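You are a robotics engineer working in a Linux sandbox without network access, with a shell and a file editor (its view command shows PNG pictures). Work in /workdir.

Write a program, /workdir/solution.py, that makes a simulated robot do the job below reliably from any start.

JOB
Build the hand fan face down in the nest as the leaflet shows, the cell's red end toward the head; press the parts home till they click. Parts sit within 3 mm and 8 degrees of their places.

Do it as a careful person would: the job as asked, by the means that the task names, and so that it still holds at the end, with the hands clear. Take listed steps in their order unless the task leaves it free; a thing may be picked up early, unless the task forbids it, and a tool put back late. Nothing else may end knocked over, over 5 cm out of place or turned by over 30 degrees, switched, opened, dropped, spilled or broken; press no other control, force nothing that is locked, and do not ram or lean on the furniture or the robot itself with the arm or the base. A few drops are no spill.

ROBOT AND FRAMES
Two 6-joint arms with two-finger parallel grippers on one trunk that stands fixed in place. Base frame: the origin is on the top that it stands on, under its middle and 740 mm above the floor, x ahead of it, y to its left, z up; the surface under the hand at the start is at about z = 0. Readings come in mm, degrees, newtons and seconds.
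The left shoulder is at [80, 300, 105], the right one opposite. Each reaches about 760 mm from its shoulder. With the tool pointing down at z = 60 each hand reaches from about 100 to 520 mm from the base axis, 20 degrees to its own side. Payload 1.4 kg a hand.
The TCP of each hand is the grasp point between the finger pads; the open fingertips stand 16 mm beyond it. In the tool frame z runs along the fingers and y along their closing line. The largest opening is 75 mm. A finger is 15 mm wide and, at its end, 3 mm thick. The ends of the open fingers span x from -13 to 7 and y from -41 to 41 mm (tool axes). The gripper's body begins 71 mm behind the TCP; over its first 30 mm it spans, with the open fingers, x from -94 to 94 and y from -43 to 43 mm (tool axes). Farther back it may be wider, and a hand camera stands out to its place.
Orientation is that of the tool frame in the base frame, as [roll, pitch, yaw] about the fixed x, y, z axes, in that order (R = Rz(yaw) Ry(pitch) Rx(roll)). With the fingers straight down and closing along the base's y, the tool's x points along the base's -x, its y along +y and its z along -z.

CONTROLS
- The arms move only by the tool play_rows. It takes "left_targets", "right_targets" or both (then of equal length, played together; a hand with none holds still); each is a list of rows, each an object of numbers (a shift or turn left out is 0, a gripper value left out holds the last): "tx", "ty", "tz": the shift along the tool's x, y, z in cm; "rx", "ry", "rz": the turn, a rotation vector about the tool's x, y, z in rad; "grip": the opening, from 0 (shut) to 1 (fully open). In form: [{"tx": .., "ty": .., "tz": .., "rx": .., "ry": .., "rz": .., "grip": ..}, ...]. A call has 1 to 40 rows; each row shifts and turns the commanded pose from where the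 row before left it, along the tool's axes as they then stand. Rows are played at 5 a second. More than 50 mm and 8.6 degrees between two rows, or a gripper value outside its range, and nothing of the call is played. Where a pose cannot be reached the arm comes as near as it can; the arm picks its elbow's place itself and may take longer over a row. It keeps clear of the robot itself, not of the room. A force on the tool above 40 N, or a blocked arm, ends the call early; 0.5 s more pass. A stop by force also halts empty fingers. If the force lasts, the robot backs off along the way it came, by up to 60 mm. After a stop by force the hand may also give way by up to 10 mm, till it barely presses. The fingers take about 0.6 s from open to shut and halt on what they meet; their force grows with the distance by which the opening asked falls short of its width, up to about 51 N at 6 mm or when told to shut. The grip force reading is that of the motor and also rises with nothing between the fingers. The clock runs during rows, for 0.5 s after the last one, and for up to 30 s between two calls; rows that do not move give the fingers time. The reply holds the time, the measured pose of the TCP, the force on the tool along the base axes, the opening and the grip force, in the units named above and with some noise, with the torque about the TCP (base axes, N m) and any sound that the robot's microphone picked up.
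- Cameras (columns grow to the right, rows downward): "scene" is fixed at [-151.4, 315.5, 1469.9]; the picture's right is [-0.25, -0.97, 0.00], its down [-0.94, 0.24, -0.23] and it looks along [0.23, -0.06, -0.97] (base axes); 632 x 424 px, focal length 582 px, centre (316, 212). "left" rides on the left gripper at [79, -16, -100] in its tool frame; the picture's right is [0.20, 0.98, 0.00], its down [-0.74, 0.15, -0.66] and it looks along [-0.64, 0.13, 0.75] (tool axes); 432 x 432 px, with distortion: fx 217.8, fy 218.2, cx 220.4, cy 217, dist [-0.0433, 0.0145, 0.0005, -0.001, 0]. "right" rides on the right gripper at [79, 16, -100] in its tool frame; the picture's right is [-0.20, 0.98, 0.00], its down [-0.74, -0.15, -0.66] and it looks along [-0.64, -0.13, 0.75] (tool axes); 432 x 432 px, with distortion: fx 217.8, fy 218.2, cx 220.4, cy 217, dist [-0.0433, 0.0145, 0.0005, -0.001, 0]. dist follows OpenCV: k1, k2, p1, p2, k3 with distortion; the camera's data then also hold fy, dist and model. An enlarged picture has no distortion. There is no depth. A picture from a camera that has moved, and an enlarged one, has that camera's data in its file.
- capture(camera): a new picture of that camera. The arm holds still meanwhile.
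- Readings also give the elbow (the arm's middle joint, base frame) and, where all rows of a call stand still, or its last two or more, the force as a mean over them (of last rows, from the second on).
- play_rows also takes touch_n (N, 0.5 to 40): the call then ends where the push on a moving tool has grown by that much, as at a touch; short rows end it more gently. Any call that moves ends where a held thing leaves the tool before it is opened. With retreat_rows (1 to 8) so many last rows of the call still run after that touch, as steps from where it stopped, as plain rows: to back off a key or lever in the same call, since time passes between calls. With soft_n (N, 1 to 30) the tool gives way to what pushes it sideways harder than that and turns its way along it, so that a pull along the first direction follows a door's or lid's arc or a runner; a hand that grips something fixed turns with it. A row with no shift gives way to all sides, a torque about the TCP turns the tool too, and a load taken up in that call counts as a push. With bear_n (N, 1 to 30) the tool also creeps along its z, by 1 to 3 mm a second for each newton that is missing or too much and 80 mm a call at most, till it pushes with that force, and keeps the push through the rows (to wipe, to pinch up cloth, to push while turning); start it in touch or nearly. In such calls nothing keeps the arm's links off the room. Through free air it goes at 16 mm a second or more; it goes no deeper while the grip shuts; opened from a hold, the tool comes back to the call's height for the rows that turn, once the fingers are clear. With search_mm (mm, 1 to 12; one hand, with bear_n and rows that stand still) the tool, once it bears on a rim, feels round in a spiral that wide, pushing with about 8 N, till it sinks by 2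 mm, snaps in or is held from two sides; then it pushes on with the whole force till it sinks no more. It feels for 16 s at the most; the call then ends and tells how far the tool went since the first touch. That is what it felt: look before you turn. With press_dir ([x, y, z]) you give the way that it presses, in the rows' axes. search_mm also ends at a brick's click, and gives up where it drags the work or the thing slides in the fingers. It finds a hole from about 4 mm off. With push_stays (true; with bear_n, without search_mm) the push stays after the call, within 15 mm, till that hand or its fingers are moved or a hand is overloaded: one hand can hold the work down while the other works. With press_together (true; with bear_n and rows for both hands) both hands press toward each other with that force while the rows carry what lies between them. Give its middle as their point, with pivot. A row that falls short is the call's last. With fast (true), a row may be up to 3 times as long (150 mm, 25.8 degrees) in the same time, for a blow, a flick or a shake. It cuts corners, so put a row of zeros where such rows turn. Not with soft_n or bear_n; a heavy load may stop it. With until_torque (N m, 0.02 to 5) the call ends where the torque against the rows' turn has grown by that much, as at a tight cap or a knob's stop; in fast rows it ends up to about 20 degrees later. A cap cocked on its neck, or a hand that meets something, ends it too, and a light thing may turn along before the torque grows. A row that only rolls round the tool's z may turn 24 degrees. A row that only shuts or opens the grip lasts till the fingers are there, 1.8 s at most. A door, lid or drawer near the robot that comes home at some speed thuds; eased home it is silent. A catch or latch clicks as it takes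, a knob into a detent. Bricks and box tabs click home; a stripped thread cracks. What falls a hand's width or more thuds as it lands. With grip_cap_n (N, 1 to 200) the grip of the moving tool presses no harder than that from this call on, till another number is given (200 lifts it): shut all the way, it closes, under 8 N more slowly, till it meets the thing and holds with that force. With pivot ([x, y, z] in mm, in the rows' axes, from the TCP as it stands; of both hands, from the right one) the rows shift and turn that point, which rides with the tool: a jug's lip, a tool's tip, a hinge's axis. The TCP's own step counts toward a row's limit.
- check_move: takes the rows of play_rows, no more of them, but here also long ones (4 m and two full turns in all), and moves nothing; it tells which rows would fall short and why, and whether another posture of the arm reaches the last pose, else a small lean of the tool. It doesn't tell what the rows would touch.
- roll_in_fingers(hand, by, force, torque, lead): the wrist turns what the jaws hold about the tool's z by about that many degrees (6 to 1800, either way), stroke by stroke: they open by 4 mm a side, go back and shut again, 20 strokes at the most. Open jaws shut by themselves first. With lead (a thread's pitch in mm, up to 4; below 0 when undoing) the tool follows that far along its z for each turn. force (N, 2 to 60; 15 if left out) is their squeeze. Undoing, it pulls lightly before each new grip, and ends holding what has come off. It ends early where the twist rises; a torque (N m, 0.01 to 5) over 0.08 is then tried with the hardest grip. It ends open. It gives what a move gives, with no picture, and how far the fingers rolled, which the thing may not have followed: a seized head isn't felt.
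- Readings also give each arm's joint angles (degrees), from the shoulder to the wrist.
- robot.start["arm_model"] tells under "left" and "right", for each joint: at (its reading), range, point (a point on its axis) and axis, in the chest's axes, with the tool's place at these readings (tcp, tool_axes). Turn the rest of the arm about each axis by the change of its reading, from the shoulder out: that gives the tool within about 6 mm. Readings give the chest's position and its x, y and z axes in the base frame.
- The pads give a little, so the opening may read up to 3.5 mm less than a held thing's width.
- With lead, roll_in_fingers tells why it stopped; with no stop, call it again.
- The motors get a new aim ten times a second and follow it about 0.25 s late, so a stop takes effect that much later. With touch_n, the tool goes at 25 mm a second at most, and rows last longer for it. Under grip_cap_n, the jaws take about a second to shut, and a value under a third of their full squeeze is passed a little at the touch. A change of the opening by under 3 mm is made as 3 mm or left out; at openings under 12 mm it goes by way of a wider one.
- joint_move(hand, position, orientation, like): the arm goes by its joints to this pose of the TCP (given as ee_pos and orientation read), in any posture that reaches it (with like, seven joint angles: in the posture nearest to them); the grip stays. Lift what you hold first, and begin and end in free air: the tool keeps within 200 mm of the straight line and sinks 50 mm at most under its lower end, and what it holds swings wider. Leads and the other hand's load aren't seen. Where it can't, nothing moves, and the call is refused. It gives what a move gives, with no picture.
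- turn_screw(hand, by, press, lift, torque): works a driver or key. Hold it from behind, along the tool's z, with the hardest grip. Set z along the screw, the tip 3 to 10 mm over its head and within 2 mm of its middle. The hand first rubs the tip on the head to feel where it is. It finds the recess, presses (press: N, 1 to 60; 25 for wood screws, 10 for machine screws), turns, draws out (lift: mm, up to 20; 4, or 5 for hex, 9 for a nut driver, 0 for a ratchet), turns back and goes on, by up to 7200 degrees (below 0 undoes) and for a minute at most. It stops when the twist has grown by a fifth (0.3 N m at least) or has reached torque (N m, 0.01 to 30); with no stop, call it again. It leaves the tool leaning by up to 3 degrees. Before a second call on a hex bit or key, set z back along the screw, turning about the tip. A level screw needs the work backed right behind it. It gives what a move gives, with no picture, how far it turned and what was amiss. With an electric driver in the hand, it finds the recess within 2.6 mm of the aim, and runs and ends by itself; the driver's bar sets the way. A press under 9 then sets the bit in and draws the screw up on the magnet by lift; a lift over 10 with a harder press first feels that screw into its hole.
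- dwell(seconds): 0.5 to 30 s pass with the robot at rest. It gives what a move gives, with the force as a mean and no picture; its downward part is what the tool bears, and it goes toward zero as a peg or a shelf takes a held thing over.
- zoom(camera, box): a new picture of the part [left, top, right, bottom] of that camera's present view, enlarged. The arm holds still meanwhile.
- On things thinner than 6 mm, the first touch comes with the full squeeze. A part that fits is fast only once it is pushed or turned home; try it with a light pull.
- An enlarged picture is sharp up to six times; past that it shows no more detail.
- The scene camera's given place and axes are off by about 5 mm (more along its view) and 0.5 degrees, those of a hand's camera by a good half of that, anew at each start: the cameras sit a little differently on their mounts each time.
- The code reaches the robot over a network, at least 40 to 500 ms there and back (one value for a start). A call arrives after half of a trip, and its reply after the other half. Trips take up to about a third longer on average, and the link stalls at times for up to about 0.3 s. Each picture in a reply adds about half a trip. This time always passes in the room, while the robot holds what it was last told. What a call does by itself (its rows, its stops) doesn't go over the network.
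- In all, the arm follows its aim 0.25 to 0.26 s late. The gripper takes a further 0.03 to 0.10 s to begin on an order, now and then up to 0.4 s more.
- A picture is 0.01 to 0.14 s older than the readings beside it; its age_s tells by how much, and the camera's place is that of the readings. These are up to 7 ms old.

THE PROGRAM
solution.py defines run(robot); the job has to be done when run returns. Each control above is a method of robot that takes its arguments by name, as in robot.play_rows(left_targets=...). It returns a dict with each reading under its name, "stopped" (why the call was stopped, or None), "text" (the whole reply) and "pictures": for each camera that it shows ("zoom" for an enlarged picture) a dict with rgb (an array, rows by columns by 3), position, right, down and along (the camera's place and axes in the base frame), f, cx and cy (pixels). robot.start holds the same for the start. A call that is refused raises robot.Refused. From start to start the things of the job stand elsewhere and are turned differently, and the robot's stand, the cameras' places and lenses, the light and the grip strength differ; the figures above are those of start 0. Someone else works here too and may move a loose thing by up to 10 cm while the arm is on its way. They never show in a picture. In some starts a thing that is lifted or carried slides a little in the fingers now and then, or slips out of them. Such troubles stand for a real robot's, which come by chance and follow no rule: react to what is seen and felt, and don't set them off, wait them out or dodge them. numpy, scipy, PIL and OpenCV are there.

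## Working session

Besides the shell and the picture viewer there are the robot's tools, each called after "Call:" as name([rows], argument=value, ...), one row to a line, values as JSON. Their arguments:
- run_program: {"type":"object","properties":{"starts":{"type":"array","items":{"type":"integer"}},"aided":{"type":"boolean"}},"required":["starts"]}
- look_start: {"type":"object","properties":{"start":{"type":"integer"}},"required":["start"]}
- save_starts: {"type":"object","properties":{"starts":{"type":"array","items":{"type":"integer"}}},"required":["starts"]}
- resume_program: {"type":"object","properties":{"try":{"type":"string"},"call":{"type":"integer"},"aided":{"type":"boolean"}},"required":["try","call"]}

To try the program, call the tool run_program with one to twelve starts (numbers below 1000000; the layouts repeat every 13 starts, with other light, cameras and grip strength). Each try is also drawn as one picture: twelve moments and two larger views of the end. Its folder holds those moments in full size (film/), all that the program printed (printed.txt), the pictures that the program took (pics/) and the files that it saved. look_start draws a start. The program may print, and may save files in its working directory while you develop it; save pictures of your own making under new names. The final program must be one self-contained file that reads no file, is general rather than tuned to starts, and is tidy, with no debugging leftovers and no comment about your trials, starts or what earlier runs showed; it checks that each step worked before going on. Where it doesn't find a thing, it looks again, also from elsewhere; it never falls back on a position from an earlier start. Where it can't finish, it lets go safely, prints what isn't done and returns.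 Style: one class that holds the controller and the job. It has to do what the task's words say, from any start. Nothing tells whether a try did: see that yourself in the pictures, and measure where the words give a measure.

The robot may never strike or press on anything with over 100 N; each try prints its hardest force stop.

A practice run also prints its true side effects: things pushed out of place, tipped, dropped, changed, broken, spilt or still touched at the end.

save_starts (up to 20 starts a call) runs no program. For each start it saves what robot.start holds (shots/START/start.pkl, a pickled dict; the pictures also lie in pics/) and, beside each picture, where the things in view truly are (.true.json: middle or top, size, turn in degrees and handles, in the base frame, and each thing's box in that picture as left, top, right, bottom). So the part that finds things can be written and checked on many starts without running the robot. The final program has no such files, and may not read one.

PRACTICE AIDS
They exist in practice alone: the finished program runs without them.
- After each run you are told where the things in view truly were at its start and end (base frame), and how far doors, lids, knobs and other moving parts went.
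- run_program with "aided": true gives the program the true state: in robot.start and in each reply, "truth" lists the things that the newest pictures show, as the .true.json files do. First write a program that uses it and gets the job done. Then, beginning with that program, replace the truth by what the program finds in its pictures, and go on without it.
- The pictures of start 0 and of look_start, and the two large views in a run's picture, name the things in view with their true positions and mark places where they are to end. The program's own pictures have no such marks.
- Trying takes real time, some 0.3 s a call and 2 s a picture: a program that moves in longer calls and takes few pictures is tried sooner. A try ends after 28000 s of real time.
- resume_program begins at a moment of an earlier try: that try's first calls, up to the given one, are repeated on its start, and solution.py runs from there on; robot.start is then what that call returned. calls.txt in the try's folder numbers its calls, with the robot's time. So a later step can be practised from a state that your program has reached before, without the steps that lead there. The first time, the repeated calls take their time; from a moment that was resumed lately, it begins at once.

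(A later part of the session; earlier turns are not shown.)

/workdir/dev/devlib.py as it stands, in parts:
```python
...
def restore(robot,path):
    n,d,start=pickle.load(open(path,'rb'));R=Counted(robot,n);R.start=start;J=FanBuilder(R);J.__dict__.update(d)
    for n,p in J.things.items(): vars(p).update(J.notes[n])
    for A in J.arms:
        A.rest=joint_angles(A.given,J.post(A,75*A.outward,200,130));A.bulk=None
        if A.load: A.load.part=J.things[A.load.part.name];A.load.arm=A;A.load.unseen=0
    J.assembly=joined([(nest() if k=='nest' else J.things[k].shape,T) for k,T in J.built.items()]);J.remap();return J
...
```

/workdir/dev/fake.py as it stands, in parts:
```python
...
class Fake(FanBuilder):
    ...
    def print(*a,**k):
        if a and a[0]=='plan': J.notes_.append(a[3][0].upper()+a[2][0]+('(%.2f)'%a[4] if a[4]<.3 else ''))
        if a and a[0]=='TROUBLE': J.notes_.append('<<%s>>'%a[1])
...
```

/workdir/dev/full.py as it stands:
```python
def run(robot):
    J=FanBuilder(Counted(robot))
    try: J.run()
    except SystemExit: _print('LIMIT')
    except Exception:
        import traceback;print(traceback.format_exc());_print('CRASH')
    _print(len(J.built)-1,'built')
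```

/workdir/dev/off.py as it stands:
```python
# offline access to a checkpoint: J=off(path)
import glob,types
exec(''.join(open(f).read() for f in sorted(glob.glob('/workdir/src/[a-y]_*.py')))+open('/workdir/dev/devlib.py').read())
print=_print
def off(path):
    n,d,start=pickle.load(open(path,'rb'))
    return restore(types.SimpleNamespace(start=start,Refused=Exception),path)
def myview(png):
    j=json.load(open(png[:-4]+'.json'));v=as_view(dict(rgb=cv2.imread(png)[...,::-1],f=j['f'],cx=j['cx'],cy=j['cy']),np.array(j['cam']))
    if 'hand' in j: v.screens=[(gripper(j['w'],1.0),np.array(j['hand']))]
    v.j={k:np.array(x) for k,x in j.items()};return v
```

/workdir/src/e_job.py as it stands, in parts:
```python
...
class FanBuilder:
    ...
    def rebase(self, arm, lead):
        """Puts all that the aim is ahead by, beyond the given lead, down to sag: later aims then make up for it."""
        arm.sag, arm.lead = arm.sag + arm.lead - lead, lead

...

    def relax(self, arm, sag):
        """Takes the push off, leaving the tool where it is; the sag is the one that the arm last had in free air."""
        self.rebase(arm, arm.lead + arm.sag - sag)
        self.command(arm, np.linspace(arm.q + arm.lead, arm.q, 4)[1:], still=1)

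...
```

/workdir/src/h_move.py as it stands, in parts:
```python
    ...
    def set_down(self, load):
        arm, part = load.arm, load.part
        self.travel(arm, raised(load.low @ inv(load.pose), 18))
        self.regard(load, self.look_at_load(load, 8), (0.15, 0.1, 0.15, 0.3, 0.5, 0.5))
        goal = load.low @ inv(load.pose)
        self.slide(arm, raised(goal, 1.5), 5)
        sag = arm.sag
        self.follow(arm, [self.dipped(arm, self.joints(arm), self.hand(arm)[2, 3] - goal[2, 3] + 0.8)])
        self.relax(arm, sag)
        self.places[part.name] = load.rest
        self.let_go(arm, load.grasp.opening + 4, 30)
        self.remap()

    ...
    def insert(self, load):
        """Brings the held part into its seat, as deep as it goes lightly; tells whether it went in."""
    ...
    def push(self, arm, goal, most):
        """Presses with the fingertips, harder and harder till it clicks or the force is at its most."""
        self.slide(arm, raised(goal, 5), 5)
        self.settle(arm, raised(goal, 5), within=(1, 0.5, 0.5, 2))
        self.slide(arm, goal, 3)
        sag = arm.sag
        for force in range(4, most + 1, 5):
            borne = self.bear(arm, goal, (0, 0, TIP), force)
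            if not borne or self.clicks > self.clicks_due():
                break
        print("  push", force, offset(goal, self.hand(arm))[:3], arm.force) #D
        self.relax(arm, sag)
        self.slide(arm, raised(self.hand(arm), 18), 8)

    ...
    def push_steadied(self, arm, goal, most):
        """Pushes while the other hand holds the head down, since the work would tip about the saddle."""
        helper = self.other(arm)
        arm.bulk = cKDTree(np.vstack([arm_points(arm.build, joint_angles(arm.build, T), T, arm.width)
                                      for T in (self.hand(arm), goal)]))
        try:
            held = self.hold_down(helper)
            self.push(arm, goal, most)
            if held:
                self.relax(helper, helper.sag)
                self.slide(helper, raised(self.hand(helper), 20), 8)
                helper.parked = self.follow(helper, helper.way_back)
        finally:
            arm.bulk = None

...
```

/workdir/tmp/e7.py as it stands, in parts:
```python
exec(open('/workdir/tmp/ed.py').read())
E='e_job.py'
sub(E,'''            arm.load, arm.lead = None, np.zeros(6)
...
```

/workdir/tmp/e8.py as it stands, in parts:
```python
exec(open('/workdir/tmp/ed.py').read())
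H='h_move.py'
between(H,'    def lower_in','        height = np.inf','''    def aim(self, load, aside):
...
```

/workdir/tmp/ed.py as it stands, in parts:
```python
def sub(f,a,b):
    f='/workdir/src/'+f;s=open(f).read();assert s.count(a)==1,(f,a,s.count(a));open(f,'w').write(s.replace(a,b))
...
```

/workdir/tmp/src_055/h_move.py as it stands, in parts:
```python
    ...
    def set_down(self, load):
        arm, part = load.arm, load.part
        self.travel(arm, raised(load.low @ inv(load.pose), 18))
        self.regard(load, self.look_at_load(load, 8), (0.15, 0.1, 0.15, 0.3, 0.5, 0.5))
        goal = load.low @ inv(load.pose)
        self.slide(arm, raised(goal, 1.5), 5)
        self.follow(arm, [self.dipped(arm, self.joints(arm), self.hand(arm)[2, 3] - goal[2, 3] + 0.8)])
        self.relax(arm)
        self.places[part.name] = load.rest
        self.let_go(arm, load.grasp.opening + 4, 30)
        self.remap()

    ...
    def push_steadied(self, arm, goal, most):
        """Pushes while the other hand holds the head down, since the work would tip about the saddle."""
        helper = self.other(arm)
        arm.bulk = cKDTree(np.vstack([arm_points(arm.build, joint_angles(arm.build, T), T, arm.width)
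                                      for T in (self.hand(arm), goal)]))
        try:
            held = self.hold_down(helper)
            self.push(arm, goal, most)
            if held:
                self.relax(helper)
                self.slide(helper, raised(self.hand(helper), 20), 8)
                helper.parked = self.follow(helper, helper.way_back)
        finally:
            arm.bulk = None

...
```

```bash
cd /workdir && cat > tmp/e1.py <<'EOF'
import sys; sys.path.insert(0,'tmp')
from ed import *
sub('e_job.py','''    def relax(self, arm, sag):
        """Takes the push off, leaving the tool where it is; the sag is the one that the arm last had in free air."""
        self.rebase(arm, arm.lead + arm.sag - sag)
''','''    def relax(self, arm, strain=0):
        """Takes the push off, leaving the tool where it is. The strain is what passed for sag since the touch."""
        self.rebase(arm, arm.lead + strain)
''')
sub('h_move.py','''+ 0.8)])
        self.relax(arm, sag)
''','''+ 0.8)])
        self.relax(arm, arm.sag - sag)
''')
sub('h_move.py','''        self.relax(arm, sag)
        print("  relaxed"''','''        self.relax(arm, arm.sag - sag)
        print("  relaxed"''')
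sub('h_move.py','''        sag = arm.sag
        for force in''','''        for force in''')
sub('h_move.py','''        self.relax(arm, sag)
''','''        self.relax(arm)
''')
sub('h_move.py','''self.relax(helper, helper.sag)''','''self.relax(helper)''')
EOF
python3 tmp/e1.py; cat dev/fake.py; cat dev/sm.py; ./mk dev/full.py
```

```text
# planner-only dry run from a 'surveyed' checkpoint:  fake.py cp.pk [seed...]   (seed>0: parts shuffled by up to 100 mm and turned)
exec(open('/workdir/dev/off.py').read())
import io,contextlib
class Fake(FanBuilder):
    rows=0
    def follow(s,arm,path):
        for q in path:
            if room_in_joints(arm,q)<-1.5: s.notes_.append('LIMIT%s'%np.round(q));break
        s.rows+=len(path);arm.q=path[-1]-arm.errors-arm.play;return True
    def settle(s,arm,T,*a,**k): return s.follow(arm,[joint_angles(arm.build,T)])
    def grip(s,arm,width,force=200): arm.width=width if force==200 and width>0 or not s.taking else s.taking
    taking=0
    def take(s,way,T,lift):
        s.taking=way.grasp.width;FanBuilder.take(s,way,T,lift);s.taking=0
    def sight(s,arm,part,T): return T
    def regard(s,*a): pass
    def look_at_load(s,*a): pass
    def relax(s,*a): pass
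    def keep(s,*a,**k): pass
    def checkpoint(s,*a,**k): pass
    def aim(s,load,aside): return s.nest@load.seat
    def second_opinion(s,*a): pass
    def lower_in(s,load,seat,aside):
        s.slide(load.arm,raised(s.nest@load.seat,load.part.short)@inv(load.pose));return 0
    def inspect(s,arm,part,seat): return s.nest@seat,s.nest@seat
    def bear(s,arm,T,p,f):
        o=s.other(arm);q=joint_angles(arm.build,T)
        s.notes_.append('HOLD q%s room%.0f lean%.0f ease%.2f'%(q.round(),s.room_beside(arm,arm_points(arm.build,q,T,0)),np.degrees(np.arccos(-T[2,2])),s.comfort(arm,raised(T,8),0)))
    def push(s,arm,goal,most):
        s.slide(arm,goal);s.slide(arm,raised(goal,18));s.clicks+=1
    def seek(s,part): raise RuntimeError('unknown '+part.name)
    def detour(s,*a):
        t=time.process_time();r=FanBuilder.detour(s,*a);s.notes_.append('detour%d:%s/%.0fs'%(a[-1],len(r) if r else None,time.process_time()-t));return r
def dry(path,seed):
    global print
    J=off(path);J.__class__=Fake;J.notes_=[];rng=np.random.default_rng(seed)
    tr={NAMES.get(t['name'],t['name']):t for t in json.load(open('/workdir/shots/%d/pics/000_scene.true.json'%(int(re.search(r'start(\d+)',path)[1])%13)))['things']}
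    for p in [J.things['pallet']]+J.missing():
        if p.name in tr and p.name not in J.places:
            t=tr[p.name];J.places[p.name]=J.lying_at(p,np.array(t['centre']),p.rests[-1],t['foot_top_z'][0] if t['foot_top_z'][0]>8 else 0)[0]
            c=apply(J.places[p.name],p.middle);J.places[p.name]=pose(c)@spin('z',t['yaw'])@pose(-c)@J.places[p.name]
    J.remap()
    if seed:
        for name in rng.permutation([n for n,T in J.places.items() if n!='pallet' and abs(T[2,3]-14)>.1]):
            p=J.things[name];T0=J.places[name];J.remap(without=(name,));c=apply(T0,p.middle)*[1,1,0]
            for _ in range(50):
                T=pose(c+np.r_[rng.uniform(-75,75,2),0])@spin('z',rng.uniform(0,360))@pose(-c)@T0
                V=apply(T,p.shape.V)
                if J.maps[12][cells(V)].max()<0 and V[:,0].min()>10 and V[:,0].max()<470 and min(np.linalg.norm(T[:2,3]-a.base) for a in J.arms)>90: J.places[name]=T;break
        J.remap()
    out=[];t0=time.process_time()
    def print(*a,**k):
        if a and a[0]=='plan': J.notes_.append(a[3][0].upper()+a[2][0]+('(%.2f)'%a[4] if a[4]<.3 else ''))
        if a and a[0]=='TROUBLE': J.notes_.append('<<%s>>'%a[1])
    for p in J.parts:
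        J.notes_=[];T=J.places.get(p.name)
        if T is None: J.notes_=['?']
        else:
            try: J.build_in(p)
            except RuntimeError: J.notes_=J.notes_[:4]+['FAIL at %s r%d'%(np.round(apply(T,p.middle)[:2]),min(np.linalg.norm(apply(T,p.middle)[:2]-a.base) for a in J.arms))]
        if p.name not in J.built:
            J.built[p.name]=J.seat_of(p);J.places.pop(p.name,None);J.assembly=joined([(J.assembly,np.eye(4)),(p.shape,J.built[p.name])]);J.clicks=J.clicks_due()
            for A in J.arms: A.load=None
            J.remap()
        out.append(p.name.split()[-1]+':'+' '.join(J.notes_))
    _print(path.split('/')[1],seed,'cpu %.0f'%(time.process_time()-t0),' | '.join(out),flush=True)
if __name__=='__main__':
    for path in [a for a in sys.argv[1:] if not a.isdigit()]:
        for seed in [int(a) for a in sys.argv[1:] if a.isdigit()] or [0]: dry(path,seed)
# sm.py runs/NNN* : compact summary of logs
import sys,re
for d in sys.argv[1:]:
    L=[l.rstrip() for l in open(d+'/log.txt') if 'settle' not in l]
    out=[];cur=[];last=''
    for l in L:
        s=l.strip()
        if s.startswith('plan'): cur.append(('R' if 'relay' in s else 'D')+s.split()[-4][0]+('' if float(s.split()[-2])>.4 else '(%s)'%s.split()[-2]))
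        elif s.startswith('lowered'): cur.append('L%.0f'%float(re.findall(r'-?\d+\.\d*',s)[2]))
        elif s.startswith('push'): cur.append('P'+s.split()[1])
        elif 'SLID' in s: cur.append('SLID'+s[s.index('['):s.index(']')+1].replace('  ',' '))
        elif 'ASKEW' in s: cur.append('ASKEW'+s[s.index('['):s.index(']')+1].replace('  ',' '))
        elif s.startswith('TROUBLE'): cur.append('<<'+s[8:]+'>>')
        elif s.startswith('sight failed'): cur.append('nosight')
        elif s.startswith('#'): cur.append('*' if s.endswith('heard: snap') else '{'+s[:150]+'}')
        elif s.startswith('== checkpoint'):
            last=s
            m=re.match(r'== checkpoint (\d+) (built .*|ready|surveyed) t',s)
            if m: out.append(m[2].replace('built ','').split()[-1]+'@'+m[1]+':'+''.join(c if c=='*' else ' '+c for c in cur));cur=[]
        elif re.match(r'Stopped|Not built|The |Traceback|\w+Error',s): cur.append('!!'+s[:120])
    print('##',d,last[last.find(' t '):]);print(' | '.join(out+[' '.join(cur)]))
built
```

```bash
cd /workdir && grep -n "cell\b" -A60 runs/055_start60/log.txt | sed -n '/plan cell left\|plan cell right/,$p' | grep -v settle | head -70 | cut -c1-200
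```

```text
378:plan cell left relay 0.62 28
379-  sight [-0.39  0.42 -0.45  0.    0.01 -0.1 ] 0.78 r 103.19 free z -0.58
386-  grip 17.1 18 off [ 0.37  0.53 -0.12] [ 0.28  0.54 -0.11]
387-  in hand [-0.36 -0.04  0.34 -0.04  0.11 -0.44] 0.73 105.42 0.73 105.42 
388-  in hand [-0.01  0.05  0.01  0.05 -0.02  0.19] 0.72 103.92 0.72 103.92 
389:plan cell left direct 0.9 0
390-  sight [3.14 1.87 0.14 0.68 0.39 0.42] 0.79 r 251.99 free z 0.07
398-  grip 16.8 18 off [-0.23  0.24  0.18] [-0.33 -0.06  0.18]
399-  in hand [-0.8   0.08  0.33  0.19 -0.08 -0.01] 0.72 92.3 0.72 92.3 
400:== checkpoint 484 over cell t 938 cpu 88
401-  in hand [-0.04 -0.03  0.02 -0.04 -0.07  0.12] 0.69 86.85 0.69 86.85 
402-  nest [ 0.24 -0.45 -0.13  0.03  0.02 -0.04] 0.51
403-  work [-0.09 -0.29 -0.06  0.    0.02  0.18] 0.45
404-  in hand [-0.01  0.    0.02  0.01  0.01 -0.09] 0.69 88.05 0.69 88.05 
405-  nest [ 0.42  0.24 -0.17  0.01  0.02  0.05] 0.5
406-  work [ 0.   -0.24 -0.03  0.    0.01  0.21] 0.43
415-  start [ 0.38  1.46 14.93] dipped [-0.15  0.17 11.06]
421-  start [ 1.86 -0.32 12.6 ] dipped [ 1.85 -0.74 10.47]
424-  slid [ 0.86 -0.7   9.84]
427-  slid [ 0.72 -0.67  7.7 ]
430-  slid [ 0.66 -0.77  5.78]
433-  slid [ 0.55 -0.82  5.37]
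434-  lowered [ 0.55 -0.82  5.37] [0.  0.5 9.7]
435-  nest [-0.25  0.34  0.03  0.02 -0.06  0.05] 0.45
436-  work [-0.    0.06 -0.    0.   -0.   -0.08] 0.39
437-  visual gap [-0.77 -0.48  5.21] encoder [-1.08 -0.1   5.85] yaw -0.4 0.53
438-  nest [-0.28 -0.19  0.39 -0.07 -0.02 -0.09] 0.49
439-  work [-0.07  0.08 -0.03 -0.    0.01  0.03] 0.42
440-  placed [-0.28 -1.06  5.71 -9.65  0.49  1.84] 0.45 41.25 0.74 104.92 ASKEW
446-  grip 16.8 18 off [-0.21 -0.03  0.45] [-0.01 -0.03  0.15]
447-  in hand [ 1.23  0.02  0.56  0.11 -0.08  0.13] 0.65 79.87 0.7 88.58 
448:== checkpoint 527 over cell t 1015 cpu 92
449-  in hand [ 0.02  0.05  0.03  0.07  0.07 -0.12] 0.69 88.24 0.69 88.24 
450-  nest [-0.22 -0.4  -0.15 -0.13  0.04 -0.17] 0.59
451-  work [-0.01  0.12 -0.05 -0.01  0.02 -0.2 ] 0.63
452-  in hand [-0.    0.02  0.01  0.03  0.01 -0.1 ] 0.7 89.03 0.7 89.03 
453-  nest [ 0.12 -0.03 -0.21 -0.14  0.04 -0.27] 0.57
454-  work [ 0.01  0.09 -0.05 -0.    0.01 -0.1 ] 0.64
460-  start [ 0.3   1.14 14.69] dipped [-0.19 -0.62 10.65]
466-  start [ 1.1   0.02 12.37] dipped [ 0.29 -0.55 10.66]
469-  slid [ 0.19 -0.7   9.54]
472-  slid [ 0.43 -0.75  8.03]
475-  slid [ 0.44 -0.5   6.22]
478-  slid [ 0.31 -0.48  5.02]
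479-  lowered [ 0.31 -0.48  5.02] [0.2 0.5 9.6]
480-  nest [-0.38  0.24 -0.15 -0.07 -0.04 -0.06] 0.53
481-  work [-0.01  0.16 -0.03 -0.   -0.   -0.13] 0.54
482-  visual gap [-0.65 -0.31  5.17] encoder [-0.78 -0.14  5.6 ] yaw -0.9 0.53
483-  nest [ 0.14 -0.06  0.23 -0.14 -0.05 -0.14] 0.55
484-  work [-0.04  0.12 -0.06 -0.    0.01 -0.1 ] 0.57
485-  placed [ 0.85 -1.18  6.2  -9.45  0.21 -0.06] 0.37 23.92 0.75 105.31 ASKEW
491-  grip 16.8 18 off [ 0.4  -0.09  0.17] [ 0.52  0.31 -0.03]
492-  in hand [ 1.57  0.04  0.62  0.23 -0.15  0.01] 0.6 70.69 0.69 86.67 
493:== checkpoint 565 over cell t 1083 cpu 96
494-  in hand [ 0.03 -0.05  0.06 -0.08  0.16  0.13] 0.68 85.94 0.68 85.94 
495-  nest [-0.46 -0.16 -0.14 -0.07  0.03 -0.12] 0.62
496-  work [-0.01  0.05 -0.06 -0.    0.01 -0.08] 0.65
497-  in hand [ 0.04 -0.04  0.04 -0.07  0.17 -0.21] 0.64 78.09 0.64 78.89 
498-  nest [ 0.01 -0.28  0.1  -0.1   0.02 -0.13] 0.59
499-  work [ 0.    0.11 -0.05 -0.    0.01 -0.02] 0.6
505-  start [ 0.7   1.35 14.89] dipped [ 0.2   0.66 11.27]
509-  start [ 0.45 -0.08 11.78] dipped [-0.06 -1.27  7.86]
512-  slid [-0.29 -0.41  5.46]
513-  lowered [-0.29 -0.41  5.46] [-1.   0.6  0. ]
514-  nest [-0.46 -0.18 -0.11 -0.06 -0.03 -0.22] 0.56
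515-  work [-0.01  0.07 -0.05 -0.   -0.   -0.08] 0.59
516-  visual gap [0.04 0.55 5.91] encoder [-0.48  0.52  5.76] yaw -0.0 0.69
517-  nest [ 0.04 -0.15  0.12 -0.14 -0.05 -0.2 ] 0.57
518-  work [-0.06  0.07 -0.06 -0.    0.01 -0.1 ] 0.58
519-  placed [0.04 0.04 5.67 0.21 0.27 0.25] 0.69 91.3 0.74 102.11 
```

```bash
cd /workdir && python3 dev/fake.py runs/055_start60/cp_*surveyed.pk 2>&1 | tail -3 | cut -c1-600; rm -rf tmp/src_062; cp -r src tmp/src_062
```

```text
055_start60 0 cpu 19 housing:Dl | tile:Dl | sink:Rl <<'types.SimpleNamespace' object has no attribute 'sag'>> <<'types.SimpleNamespace' object has no attribute 'sag'>> <<'types.SimpleNamespace' object has no attribute 'sag'>> FAIL at [421. 414.] r378 | motor:Rl <<'types.SimpleNamespace' object has no attribute 'sag'>> <<'types.SimpleNamespace' object has no attribute 'sag'>> <<'types.SimpleNamespace' object has no attribute 'sag'>> FAIL at [368. 385.] r319 | rotor:Dl | frame:Dl | board:Dl | cell:Rl <<'types.SimpleNamespace' object has no attribute 'sag'>> <<'types.SimpleNamespace' object has n
```

```bash
cd /workdir && sed -i "s/;A.bulk=None$/;A.bulk=None;A.sag=getattr(A,'sag',np.zeros(6))/" dev/devlib.py && ./mk dev/full.py && python3 dev/fake.py runs/055_start60/cp_*surveyed.pk 2>&1 | tail -3 | cut -c1-600
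```

```text
built
055_start60 0 cpu 22 housing:Dl | tile:Dl | sink:Rl Dl | motor:Rl Dl | rotor:Dl | frame:Dl | board:Dl | cell:Rl Dl | clamp:Rl Dl | loop:Dl detour12:5/5s HOLD q[ 45.  54.  54.  44. -50.  13.] room24 lean54 ease0.99 | shell:Dl | grille:Dl | ring:Rr detour12:3/1s Dl detour12:4/3s
```

Call:
run_program(starts=[61,62,63,64,65,66,67,68,69,70,71,72])

```text
start 61: the program ran to its end; ended at 1783 s after 1163 calls; force stops 0; side effects: none; picture: runs/062_start61/film.png
truly, at the start (base frame, mm): front housing middle [352.0, 278.0, 13.0], turned 117.0 degrees; ceramic cooler tile middle [222.0, 386.0, 16.0], turned -86.0 degrees; round grille middle [221.0, 40.0, 6.0], turned 19.0 degrees; copper heat sink middle [407.0, 182.0, 5.0], turned -95.0 degrees; small motor middle [219.0, 499.0, 8.0], turned 65.0 degrees; small rotor middle [408.0, 501.0, 8.0], turned -34.0 degrees; bare frame middle [139.0, 141.0, 9.0], turned -91.0 degrees; driver board middle [225.0, 336.0, 19.0], turned -86.0 degrees; banded cell middle [113.0, -36.0, 9.0], turned -126.0 degrees; cell clamp middle [124.0, 58.0, 6.0], turned -143.0 degrees; wire loop middle [228.0, 286.0, 16.0], turned -86.0 degrees; open back shell middle [412.0, 51.0, 17.0], turned 3.0 degrees; trim ring middle [210.0, -102.0, 5.0], turned 141.0 degrees; parts pallet middle [225.0, 336.0, 8.0], turned -86.0 degrees; carton of trim rings middle [599.0, -345.0, 55.0], turned -88.0 degrees; hand fan leaflet middle [588.0, 160.0, 133.0], turned -90.0 degrees
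truly, at the end (base frame, mm): front housing middle [334.0, 175.0, 23.0], turned -81.0 degrees; round grille middle [221.0, 40.0, 6.0], turned 19.0 degrees; copper heat sink middle [334.0, 175.0, 24.0], turned -171.0 degrees; small rotor middle [334.0, 175.0, 46.0], turned -146.0 degrees; bare frame middle [283.0, 166.0, 38.0], turned -81.0 degrees; driver board middle [293.0, 168.0, 42.0], turned -81.0 degrees; banded cell middle [248.0, 161.0, 43.0], turned -85.0 degrees; cell clamp middle [250.0, 162.0, 48.0], turned -81.0 degrees; wire loop middle [196.0, 153.0, 46.0], turned -80.0 degrees; open back shell middle [285.0, 188.0, 51.0], turned -86.0 degrees; trim ring middle [210.0, -102.0, 5.0], turned 141.0 degrees; parts pallet middle [225.0, 336.0, 8.0], turned -86.0 degrees; hand fan leaflet middle [588.0, 160.0, 133.0], turned -90.0 degrees
LIMIT
10 built

start 62: the program ran to its end; ended at 1292 s after 1020 calls; force stops 0; side effects: none; picture: runs/062_start62/film.png
truly, at the start (base frame, mm): ceramic cooler tile middle [233.0, 354.0, 16.0], turned -102.0 degrees; round grille middle [103.0, -86.0, 6.0], turned -134.0 degrees; copper heat sink middle [367.0, 259.0, 5.0], turned 162.0 degrees; small rotor middle [138.0, 228.0, 8.0], turned -99.0 degrees; bare frame middle [327.0, 497.0, 9.0], turned 142.0 degrees; driver board middle [222.0, 305.0, 19.0], turned -102.0 degrees; banded cell middle [446.0, 93.0, 9.0], turned 20.0 degrees; cell clamp middle [270.0, 64.0, 6.0], turned -24.0 degrees; wire loop middle [210.0, 257.0, 16.0], turned -102.0 degrees; open back shell middle [350.0, 8.0, 17.0], turned -13.0 degrees; trim ring middle [300.0, -186.0, 5.0], turned 157.0 degrees; parts pallet middle [222.0, 305.0, 8.0],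 turned -102.0 degrees; carton of trim rings middle [599.0, -345.0, 55.0], turned -88.0 degrees; hand fan leaflet middle [592.0, 180.0, 133.0], turned -87.0 degrees; carton of rotors middle [593.0, -155.0, 85.0], turned -89.0 degrees; carton of back shells middle [599.0, 505.0, 70.0], turned -91.0 degrees
truly, at the end (base frame, mm): front housing middle [334.0, 176.0, 23.0], turned -90.0 degrees; round grille middle [334.0, 175.0, 67.0], turned -161.0 degrees; copper heat sink middle [334.0, 176.0, 24.0], turned -180.0 degrees; small rotor middle [334.0, 176.0, 46.0], turned -84.0 degrees; bare frame middle [282.0, 175.0, 32.0], turned -90.0 degrees; banded cell middle [247.0, 175.0, 34.0], turned -90.0 degrees; wire loop middle [194.0, 175.0, 34.0], turned -89.0 degrees; open back shell middle [283.0, 175.0, 45.0], turned -89.0 degrees; trim ring middle [334.0, 176.0, 70.0], turned 122.0 degrees; parts pallet middle [222.0, 305.0, 8.0], turned -102.0 degrees
13 built

start 63: the program ran to its end; ended at 1298 s after 818 calls; force stops 0; side effects: none; picture: runs/062_start63/film.png
truly, at the start (base frame, mm): front housing middle [439.0, 216.0, 13.0], turned -7.0 degrees; ceramic cooler tile middle [186.0, 427.0, 16.0], turned -88.0 degrees; round grille middle [135.0, 9.0, 6.0], turned -172.0 degrees; copper heat sink middle [246.0, 263.0, 5.0], turned -56.0 degrees; small motor middle [120.0, 234.0, 8.0], turned -175.0 degrees; small rotor middle [280.0, 344.0, 8.0], turned 137.0 degrees; bare frame middle [382.0, 417.0, 9.0], turned 7.0 degrees; driver board middle [187.0, 377.0, 19.0], turned -88.0 degrees; banded cell middle [332.0, 264.0, 9.0], turned 24.0 degrees; cell clamp middle [211.0, -151.0, 6.0], turned -110.0 degrees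; wire loop middle [188.0, 327.0, 16.0], turned -88.0 degrees; open back shell middle [389.0, 43.0, 17.0], turned -13.0 degrees; trim ring middle [139.0, 114.0, 5.0], turned -117.0 degrees; carton of trim rings middle [599.0, -345.0, 55.0], turned -88.0 degrees; hand fan leaflet middle [604.0, 189.0, 133.0], turned -87.0 degrees; carton of rotors middle [593.0, -155.0, 85.0], turned -89.0 degrees
truly, at the end (base frame, mm): front housing middle [334.0, 175.0, 23.0], turned -90.0 degrees; round grille middle [334.0, 175.0, 67.0], turned -122.0 degrees; small rotor middle [334.0, 175.0, 46.0], turned 131.0 degrees; bare frame middle [282.0, 175.0, 32.0], turned -90.0 degrees; banded cell middle [247.0, 175.0, 34.0], turned -90.0 degrees; wire loop middle [194.0, 175.0, 34.0], turned -89.0 degrees; open back shell middle [284.0, 175.0, 45.0], turned -90.0 degrees; trim ring middle [334.0, 175.0, 70.0], turned -37.0 degrees; parts pallet middle [187.0, 377.0, 8.0], turned -88.0 degrees
13 built

start 64: the program ran to its end; ended at 484 s after 293 calls; force stops 0; side effects: none; picture: runs/062_start64/film.png
truly, at the start (base frame, mm): front housing middle [267.0, 520.0, 13.0], turned -61.0 degrees; round grille middle [187.0, 65.0, 6.0], turned -134.0 degrees; copper heat sink middle [430.0, 269.0, 5.0], turned -170.0 degrees; small motor middle [89.0, 179.0, 8.0], turned 52.0 degrees; small rotor middle [164.0, 248.0, 8.0], turned -164.0 degrees; bare frame middle [318.0, 348.0, 9.0], turned 164.0 degrees; driver board middle [191.0, 376.0, 19.0], turned -71.0 degrees; banded cell middle [281.0, 75.0, 9.0], turned 115.0 degrees; cell clamp middle [397.0, 204.0, 6.0], turned 77.0 degrees; wire loop middle [206.0, 328.0, 16.0], turned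 -71.0 degrees; open back shell middle [391.0, 53.0, 17.0], turned 7.0 degrees; trim ring middle [286.0, -179.0, 5.0], turned 127.0 degrees; hand fan leaflet middle [581.0, 179.0, 133.0], turned -83.0 degrees; carton of trim rings middle [599.0, -345.0, 55.0], turned -88.0 degrees; carton of rotors middle [593.0, -155.0, 85.0], turned -89.0 degrees; parts pallet middle [191.0, 376.0, 8.0], turned -71.0 degrees
truly, at the end (base frame, mm): front housing middle [334.0, 175.0, 23.0], turned -90.0 degrees; round grille middle [187.0, 65.0, 6.0], turned -134.0 degrees; copper heat sink middle [334.0, 175.0, 24.0], turned 90.0 degrees; small motor middle [101.0, 235.0, 8.0], turned -139.0 degrees; small rotor middle [164.0, 248.0, 8.0], turned -164.0 degrees; bare frame middle [318.0, 348.0, 9.0], turned 164.0 degrees; driver board middle [191.0, 376.0, 19.0], turned -71.0 degrees; banded cell middle [281.0, 75.0, 9.0], turned 115.0 degrees; cell clamp middle [397.0, 204.0, 6.0], turned 77.0 degrees; wire loop middle [206.0, 328.0, 16.0], turned -71.0 degrees; open back shell middle [391.0, 53.0, 17.0], turned 7.0 degrees; parts pallet middle [191.0, 376.0, 8.0], turned -71.0 degrees
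3 built

start 65: the program ran to its end; ended at 1174 s after 872 calls; force stops 0; side effects: none; picture: runs/062_start65/film.png
truly, at the start (base frame, mm): front housing middle [170.0, 53.0, 13.0], turned 150.0 degrees; ceramic cooler tile middle [232.0, 416.0, 16.0], turned -123.0 degrees; round grille middle [347.0, -78.0, 6.0], turned -148.0 degrees; copper heat sink middle [240.0, 85.0, 5.0], turned -90.0 degrees; small motor middle [113.0, 460.0, 8.0], turned 155.0 degrees; small rotor middle [300.0, 564.0, 8.0], turned 158.0 degrees; bare frame middle [156.0, 598.0, 9.0], turned 15.0 degrees; driver board middle [204.0, 374.0, 19.0], turned -123.0 degrees; banded cell middle [186.0, -61.0, 9.0], turned -150.0 degrees; cell clamp middle [383.0, 266.0, 6.0], turned -99.0 degrees; open back shell middle [348.0, 109.0, 17.0], turned 19.0 degrees; trim ring middle [9.0, 130.0, 5.0], turned -63.0 degrees; hand fan leaflet middle [548.0, 235.0, 133.0], turned -87.0 degrees; carton of trim rings middle [549.0, -295.0, 55.0], turned -88.0 degrees; parts pallet middle [204.0, 374.0, 8.0], turned -123.0 degrees; carton of rotors middle [543.0, -105.0, 85.0], turned -89.0 degrees
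truly, at the end (base frame, mm): front housing middle [283.0, 226.0, 23.0], turned -90.0 degrees; round grille middle [282.0, 226.0, 67.0], turned -38.0 degrees; copper heat sink middle [283.0, 226.0, 24.0], turned -1.0 degrees; small rotor middle [283.0, 226.0, 46.0], turned 77.0 degrees; bare frame middle [231.0, 225.0, 32.0], turned -90.0 degrees; cell clamp middle [198.0, 225.0, 39.0], turned -89.0 degrees; wire loop middle [143.0, 224.0, 34.0], turned -89.0 degrees; open back shell middle [232.0, 225.0, 45.0], turned -89.0 degrees; trim ring middle [283.0, 226.0, 70.0], turned 88.0 degrees; parts pallet middle [204.0, 374.0, 8.0], turned -123.0 degrees; carton of back shells middle [549.0, 555.0, 70.0], turned -91.0 degrees; carton of drums middle [543.0, -525.0, 55.0], turned -92.0 degrees
13 built

start 66: the program ran to its end; ended at 1359 s after 983 calls; force stops 0; side effects: none; picture: runs/062_start66/film.png
truly, at the start (base frame, mm): front housing middle [273.0, 90.0, 13.0], turned 67.0 degrees; ceramic cooler tile middle [145.0, 71.0, 16.0], turned -98.0 degrees; round grille middle [126.0, -474.0, 6.0], turned -7.0 degrees; copper heat sink middle [19.0, -120.0, 5.0], turned -89.0 degrees; small motor middle [401.0, -26.0, 8.0], turned 152.0 degrees; small rotor middle [121.0, 194.0, 8.0], turned -113.0 degrees; bare frame middle [264.0, -62.0, 9.0], turned -177.0 degrees; driver board middle [138.0, 22.0, 19.0], turned -98.0 degrees; banded cell middle [403.0, -300.0, 9.0], turned 166.0 degrees; cell clamp middle [205.0, -106.0, 6.0], turned 104.0 degrees; wire loop middle [130.0, -28.0, 16.0], turned -98.0 degrees; open back shell middle [324.0, -346.0, 17.0], turned -13.0 degrees; trim ring middle [236.0, -511.0, 5.0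], turned 38.0 degrees; carton of front housings middle [543.0, 345.0, 55.0], turned -92.0 degrees; carton of back shells middle [549.0, 155.0, 70.0], turned -91.0 degrees; hand fan leaflet middle [564.0, -159.0, 133.0], turned -90.0 degrees
truly, at the end (base frame, mm): front housing middle [282.0, -175.0, 23.0], turned -90.0 degrees; round grille middle [283.0, -175.0, 67.0], turned 101.0 degrees; copper heat sink middle [282.0, -175.0, 24.0], turned 89.0 degrees; small rotor middle [282.0, -175.0, 46.0], turned -167.0 degrees; bare frame middle [231.0, -175.0, 32.0], turned -90.0 degrees; wire loop middle [143.0, -176.0, 34.0], turned -90.0 degrees; open back shell middle [232.0, -175.0, 45.0], turned -89.0 degrees; trim ring middle [282.0, -175.0, 70.0], turned 118.0 degrees; carton of rotors middle [543.0, -505.0, 85.0], turned -89.0 degrees
13 built

start 67: the program ran to its end; ended at 1510 s after 972 calls; force stops 0; side effects: none; picture: runs/062_start67/film.png
truly, at the start (base frame, mm): front housing middle [341.0, 389.0, 13.0], turned 106.0 degrees; round grille middle [252.0, 92.0, 6.0], turned -128.0 degrees; copper heat sink middle [318.0, 485.0, 5.0], turned 26.0 degrees; small motor middle [343.0, 288.0, 8.0], turned 60.0 degrees; small rotor middle [380.0, 551.0, 8.0], turned -149.0 degrees; bare frame middle [132.0, 525.0, 9.0], turned 148.0 degrees; banded cell middle [128.0, 80.0, 9.0], turned 13.0 degrees; cell clamp middle [212.0, -17.0, 6.0], turned 92.0 degrees; wire loop middle [194.0, 295.0, 16.0], turned -108.0 degrees; open back shell middle [352.0, 11.0, 17.0], turned 5.0 degrees; trim ring middle [352.0, -136.0, 5.0], turned 7.0 degrees; hand fan leaflet middle [521.0, 188.0, 133.0], turned -91.0 degrees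; carton of trim rings middle [599.0, -345.0, 55.0], turned -88.0 degrees; parts pallet middle [210.0, 342.0, 8.0], turned -108.0 degrees; carton of rotors middle [593.0, -155.0, 85.0], turned -89.0 degrees; carton of back shells middle [599.0, 505.0, 70.0], turned -91.0 degrees
truly, at the end (base frame, mm): front housing middle [333.0, 176.0, 23.0], turned -90.0 degrees; round grille middle [333.0, 176.0, 67.0], turned 163.0 degrees; copper heat sink middle [333.0, 176.0, 24.0], turned 0.0 degrees; small motor middle [333.0, 176.0, 34.0], turned 64.0 degrees; small rotor middle [333.0, 176.0, 46.0], turned 77.0 degrees; bare frame middle [281.0, 175.0, 32.0], turned -90.0 degrees; wire loop middle [193.0, 175.0, 34.0], turned -90.0 degrees; open back shell middle [282.0, 175.0, 45.0], turned -90.0 degrees; trim ring middle [333.0, 176.0, 70.0], turned -52.0 degrees; parts pallet middle [210.0, 342.0, 8.0], turned -108.0 degrees
13 built

start 68: the program ran to its end; ended at 1331 s after 919 calls; force stops 0; side effects: none; picture: runs/062_start68/film.png
truly, at the start (base frame, mm): front housing middle [244.0, 163.0, 13.0], turned -133.0 degrees; ceramic cooler tile middle [159.0, 25.0, 16.0], turned -97.0 degrees; round grille middle [261.0, -462.0, 6.0], turned -124.0 degrees; copper heat sink middle [221.0, 91.0, 5.0], turned 69.0 degrees; small motor middle [30.0, 94.0, 8.0], turned 12.0 degrees; small rotor middle [94.0, 150.0, 8.0], turned -131.0 degrees; bare frame middle [365.0, 14.0, 9.0], turned 13.0 degrees; driver board middle [153.0, -25.0, 19.0], turned -97.0 degrees; banded cell middle [380.0, -218.0, 9.0], turned -144.0 degrees; cell clamp middle [237.0, -306.0, 6.0], turned -132.0 degrees; wire loop middle [146.0, -75.0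, 16.0], turned -97.0 degrees; open back shell middle [363.0, -361.0, 17.0], turned -2.0 degrees; trim ring middle [122.0, -544.0, 5.0], turned 36.0 degrees; carton of front housings middle [543.0, 345.0, 55.0], turned -92.0 degrees; hand fan leaflet middle [550.0, -183.0, 133.0], turned -86.0 degrees; carton of back shells middle [549.0, 155.0, 70.0], turned -91.0 degrees
truly, at the end (base frame, mm): front housing middle [283.0, -176.0, 23.0], turned -90.0 degrees; round grille middle [284.0, -176.0, 67.0], turned -49.0 degrees; copper heat sink middle [283.0, -176.0, 24.0], turned 0.0 degrees; small motor middle [283.0, -176.0, 34.0], turned 11.0 degrees; small rotor middle [283.0, -176.0, 46.0], turned -95.0 degrees; bare frame middle [232.0, -175.0, 32.0], turned -91.0 degrees; wire loop middle [143.0, -174.0, 34.0], turned -91.0 degrees; open back shell middle [233.0, -175.0, 45.0], turned -90.0 degrees; trim ring middle [283.0, -176.0, 70.0], turned 138.0 degrees; carton of rotors middle [543.0, -505.0, 85.0], turned -89.0 degrees
13 built

start 69: the program ran to its end; ended at 1317 s after 882 calls; force stops 0; side effects: none; picture: runs/062_start69/film.png
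truly, at the start (base frame, mm): front housing middle [407.0, 360.0, 13.0], turned -135.0 degrees; ceramic cooler tile middle [287.0, 256.0, 16.0], turned -111.0 degrees; round grille middle [244.0, -67.0, 6.0], turned 102.0 degrees; copper heat sink middle [362.0, 254.0, 5.0], turned 164.0 degrees; small motor middle [183.0, 139.0, 8.0], turned -59.0 degrees; small rotor middle [375.0, 161.0, 8.0], turned -95.0 degrees; bare frame middle [169.0, 447.0, 9.0], turned 87.0 degrees; driver board middle [269.0, 209.0, 19.0], turned -111.0 degrees; banded cell middle [353.0, -254.0, 9.0], turned 88.0 degrees; cell clamp middle [406.0, -132.0, 6.0], turned -76.0 degrees; wire loop middle [251.0, 163.0, 16.0], turned -111.0 degrees; open back shell middle [385.0, -4.0, 17.0], turned -26.0 degrees; trim ring middle [84.0, -76.0, 5.0], turned 68.0 degrees; parts pallet middle [269.0, 209.0, 8.0], turned -111.0 degrees; carton of rotors middle [593.0, -255.0, 85.0], turned -89.0 degrees; carton of back shells middle [599.0, 405.0, 70.0], turned -91.0 degrees
truly, at the end (base frame, mm): front housing middle [333.0, 76.0, 23.0], turned -87.0 degrees; ceramic cooler tile middle [333.0, 76.0, 18.0], turned -86.0 degrees; round grille middle [333.0, 76.0, 67.0], turned -11.0 degrees; copper heat sink middle [333.0, 76.0, 24.0], turned -180.0 degrees; small rotor middle [333.0, 76.0, 46.0], turned -170.0 degrees; bare frame middle [282.0, 75.0, 32.0], turned -90.0 degrees; driver board middle [292.0, 75.0, 37.0], turned -89.0 degrees; wire loop middle [193.0, 74.0, 34.0], turned -89.0 degrees; open back shell middle [283.0, 75.0, 45.0], turned -89.0 degrees; trim ring middle [333.0, 76.0, 70.0], turned -97.0 degrees; parts pallet middle [269.0, 209.0, 8.0], turned -111.0 degrees
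13 built

start 70: the program ran to its end; ended at 1625 s after 999 calls; force stops 0; side effects: none; picture: runs/062_start70/film.png
truly, at the start (base frame, mm): front housing middle [280.0, 80.0, 13.0], turned -155.0 degrees; ceramic cooler tile middle [292.0, 454.0, 16.0], turned -105.0 degrees; round grille middle [188.0, 36.0, 6.0], turned -30.0 degrees; copper heat sink middle [375.0, 290.0, 5.0], turned -134.0 degrees; small motor middle [396.0, 190.0, 8.0], turned 122.0 degrees; small rotor middle [316.0, 284.0, 8.0], turned -62.0 degrees; bare frame middle [407.0, 482.0, 9.0], turned 159.0 degrees; driver board middle [280.0, 406.0, 19.0], turned -105.0 degrees; banded cell middle [249.0, 261.0, 9.0], turned 0.0 degrees; wire loop middle [266.0, 358.0, 16.0], turned -105.0 degrees; open back shell middle [425.0, -9.0, 17.0], turned 7.0 degrees; trim ring middle [118.0, -157.0, 5.0], turned 151.0 degrees; parts pallet middle [280.0, 406.0, 8.0], turned -105.0 degrees; carton of trim rings middle [599.0, -345.0, 55.0], turned -88.0 degrees; hand fan leaflet middle [604.0, 160.0, 133.0], turned -91.0 degrees; carton of rotors middle [593.0, -155.0, 85.0], turned -89.0 degrees
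truly, at the end (base frame, mm): front housing middle [333.0, 174.0, 23.0], turned -90.0 degrees; round grille middle [333.0, 174.0, 67.0], turned 4.0 degrees; copper heat sink middle [333.0, 174.0, 24.0], turned -90.0 degrees; small motor middle [333.0, 174.0, 34.0], turned -25.0 degrees; small rotor middle [333.0, 174.0, 46.0], turned -82.0 degrees; bare frame middle [281.0, 175.0, 32.0], turned -90.0 degrees; driver board middle [291.0, 175.0, 37.0], turned -90.0 degrees; wire loop middle [193.0, 175.0, 34.0], turned -90.0 degrees; open back shell middle [282.0, 174.0, 45.0], turned -90.0 degrees; trim ring middle [333.0, 174.0, 70.0], turned 91.0 degrees; parts pallet middle [280.0, 405.0, 8.0], turned -105.0 degrees
13 built

start 71: the program ran to its end; ended at 1347 s after 793 calls; force stops 0; side effects: none; picture: runs/062_start71/film.png
truly, at the start (base frame, mm): front housing middle [52.0, 450.0, 13.0], turned 28.0 degrees; ceramic cooler tile middle [292.0, 411.0, 16.0], turned -106.0 degrees; round grille middle [96.0, 81.0, 6.0], turned -5.0 degrees; copper heat sink middle [397.0, 285.0, 5.0], turned 141.0 degrees; small motor middle [153.0, 247.0, 8.0], turned -16.0 degrees; small rotor middle [192.0, 500.0, 8.0], turned -48.0 degrees; bare frame middle [237.0, 26.0, 9.0], turned -159.0 degrees; driver board middle [278.0, 363.0, 19.0], turned -106.0 degrees; banded cell middle [114.0, 187.0, 9.0], turned -114.0 degrees; cell clamp middle [119.0, -80.0, 6.0], turned -72.0 degrees; wire loop middle [263.0, 315.0, 16.0], turned -106.0 degrees; open back shell middle [400.0, 26.0, 17.0], turned 9.0 degrees; trim ring middle [253.0, -127.0, 5.0], turned -68.0 degrees; parts pallet middle [278.0, 363.0, 8.0], turned -106.0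 degrees; carton of trim rings middle [599.0, -345.0, 55.0], turned -88.0 degrees; hand fan leaflet middle [586.0, 170.0, 133.0], turned -86.0 degrees
truly, at the end (base frame, mm): front housing middle [333.0, 174.0, 23.0], turned -88.0 degrees; ceramic cooler tile middle [333.0, 175.0, 18.0], turned -88.0 degrees; round grille middle [333.0, 174.0, 67.0], turned 44.0 degrees; copper heat sink middle [333.0, 174.0, 24.0], turned 178.0 degrees; small rotor middle [333.0, 174.0, 46.0], turned -157.0 degrees; bare frame middle [282.0, 175.0, 32.0], turned -90.0 degrees; driver board middle [292.0, 175.0, 37.0], turned -90.0 degrees; wire loop middle [193.0, 175.0, 34.0], turned -90.0 degrees; open back shell middle [283.0, 174.0, 45.0], turned -90.0 degrees; trim ring middle [333.0, 174.0, 70.0], turned 138.0 degrees; parts pallet middle [278.0, 363.0, 8.0], turned -106.0 degrees
13 built

start 72: the program ran to its end; ended at 1471 s after 932 calls; force stops 0; side effects: none; picture: runs/062_start72/film.png
truly, at the start (base frame, mm): front housing middle [421.0, 240.0, 13.0], turned -33.0 degrees; round grille middle [195.0, 95.0, 6.0], turned -89.0 degrees; copper heat sink middle [307.0, 85.0, 5.0], turned -11.0 degrees; small motor middle [84.0, 151.0, 8.0], turned 99.0 degrees; bare frame middle [362.0, 401.0, 9.0], turned 118.0 degrees; driver board middle [202.0, 393.0, 19.0], turned -74.0 degrees; banded cell middle [25.0, 151.0, 9.0], turned -158.0 degrees; cell clamp middle [229.0, -147.0, 6.0], turned 178.0 degrees; wire loop middle [215.0, 345.0, 16.0], turned -74.0 degrees; open back shell middle [392.0, 49.0, 17.0], turned 12.0 degrees; trim ring middle [277.0, -28.0, 5.0], turned 143.0 degrees; carton of trim rings middle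 [599.0, -345.0, 55.0], turned -88.0 degrees; hand fan leaflet middle [587.0, 169.0, 133.0], turned -92.0 degrees; carton of rotors middle [593.0, -155.0, 85.0], turned -89.0 degrees; parts pallet middle [202.0, 393.0, 8.0], turned -74.0 degrees; carton of back shells middle [599.0, 505.0, 70.0], turned -91.0 degrees
truly, at the end (base frame, mm): front housing middle [332.0, 175.0, 23.0], turned -90.0 degrees; round grille middle [332.0, 174.0, 67.0], turned -59.0 degrees; copper heat sink middle [332.0, 175.0, 24.0], turned -1.0 degrees; small rotor middle [332.0, 175.0, 46.0], turned -154.0 degrees; bare frame middle [281.0, 175.0, 32.0], turned -90.0 degrees; wire loop middle [193.0, 175.0, 34.0], turned -89.0 degrees; open back shell middle [282.0, 174.0, 45.0], turned -90.0 degrees; trim ring middle [332.0, 175.0, 70.0], turned 174.0 degrees; parts pallet middle [202.0, 393.0, 8.0], turned -75.0 degrees
13 built
```

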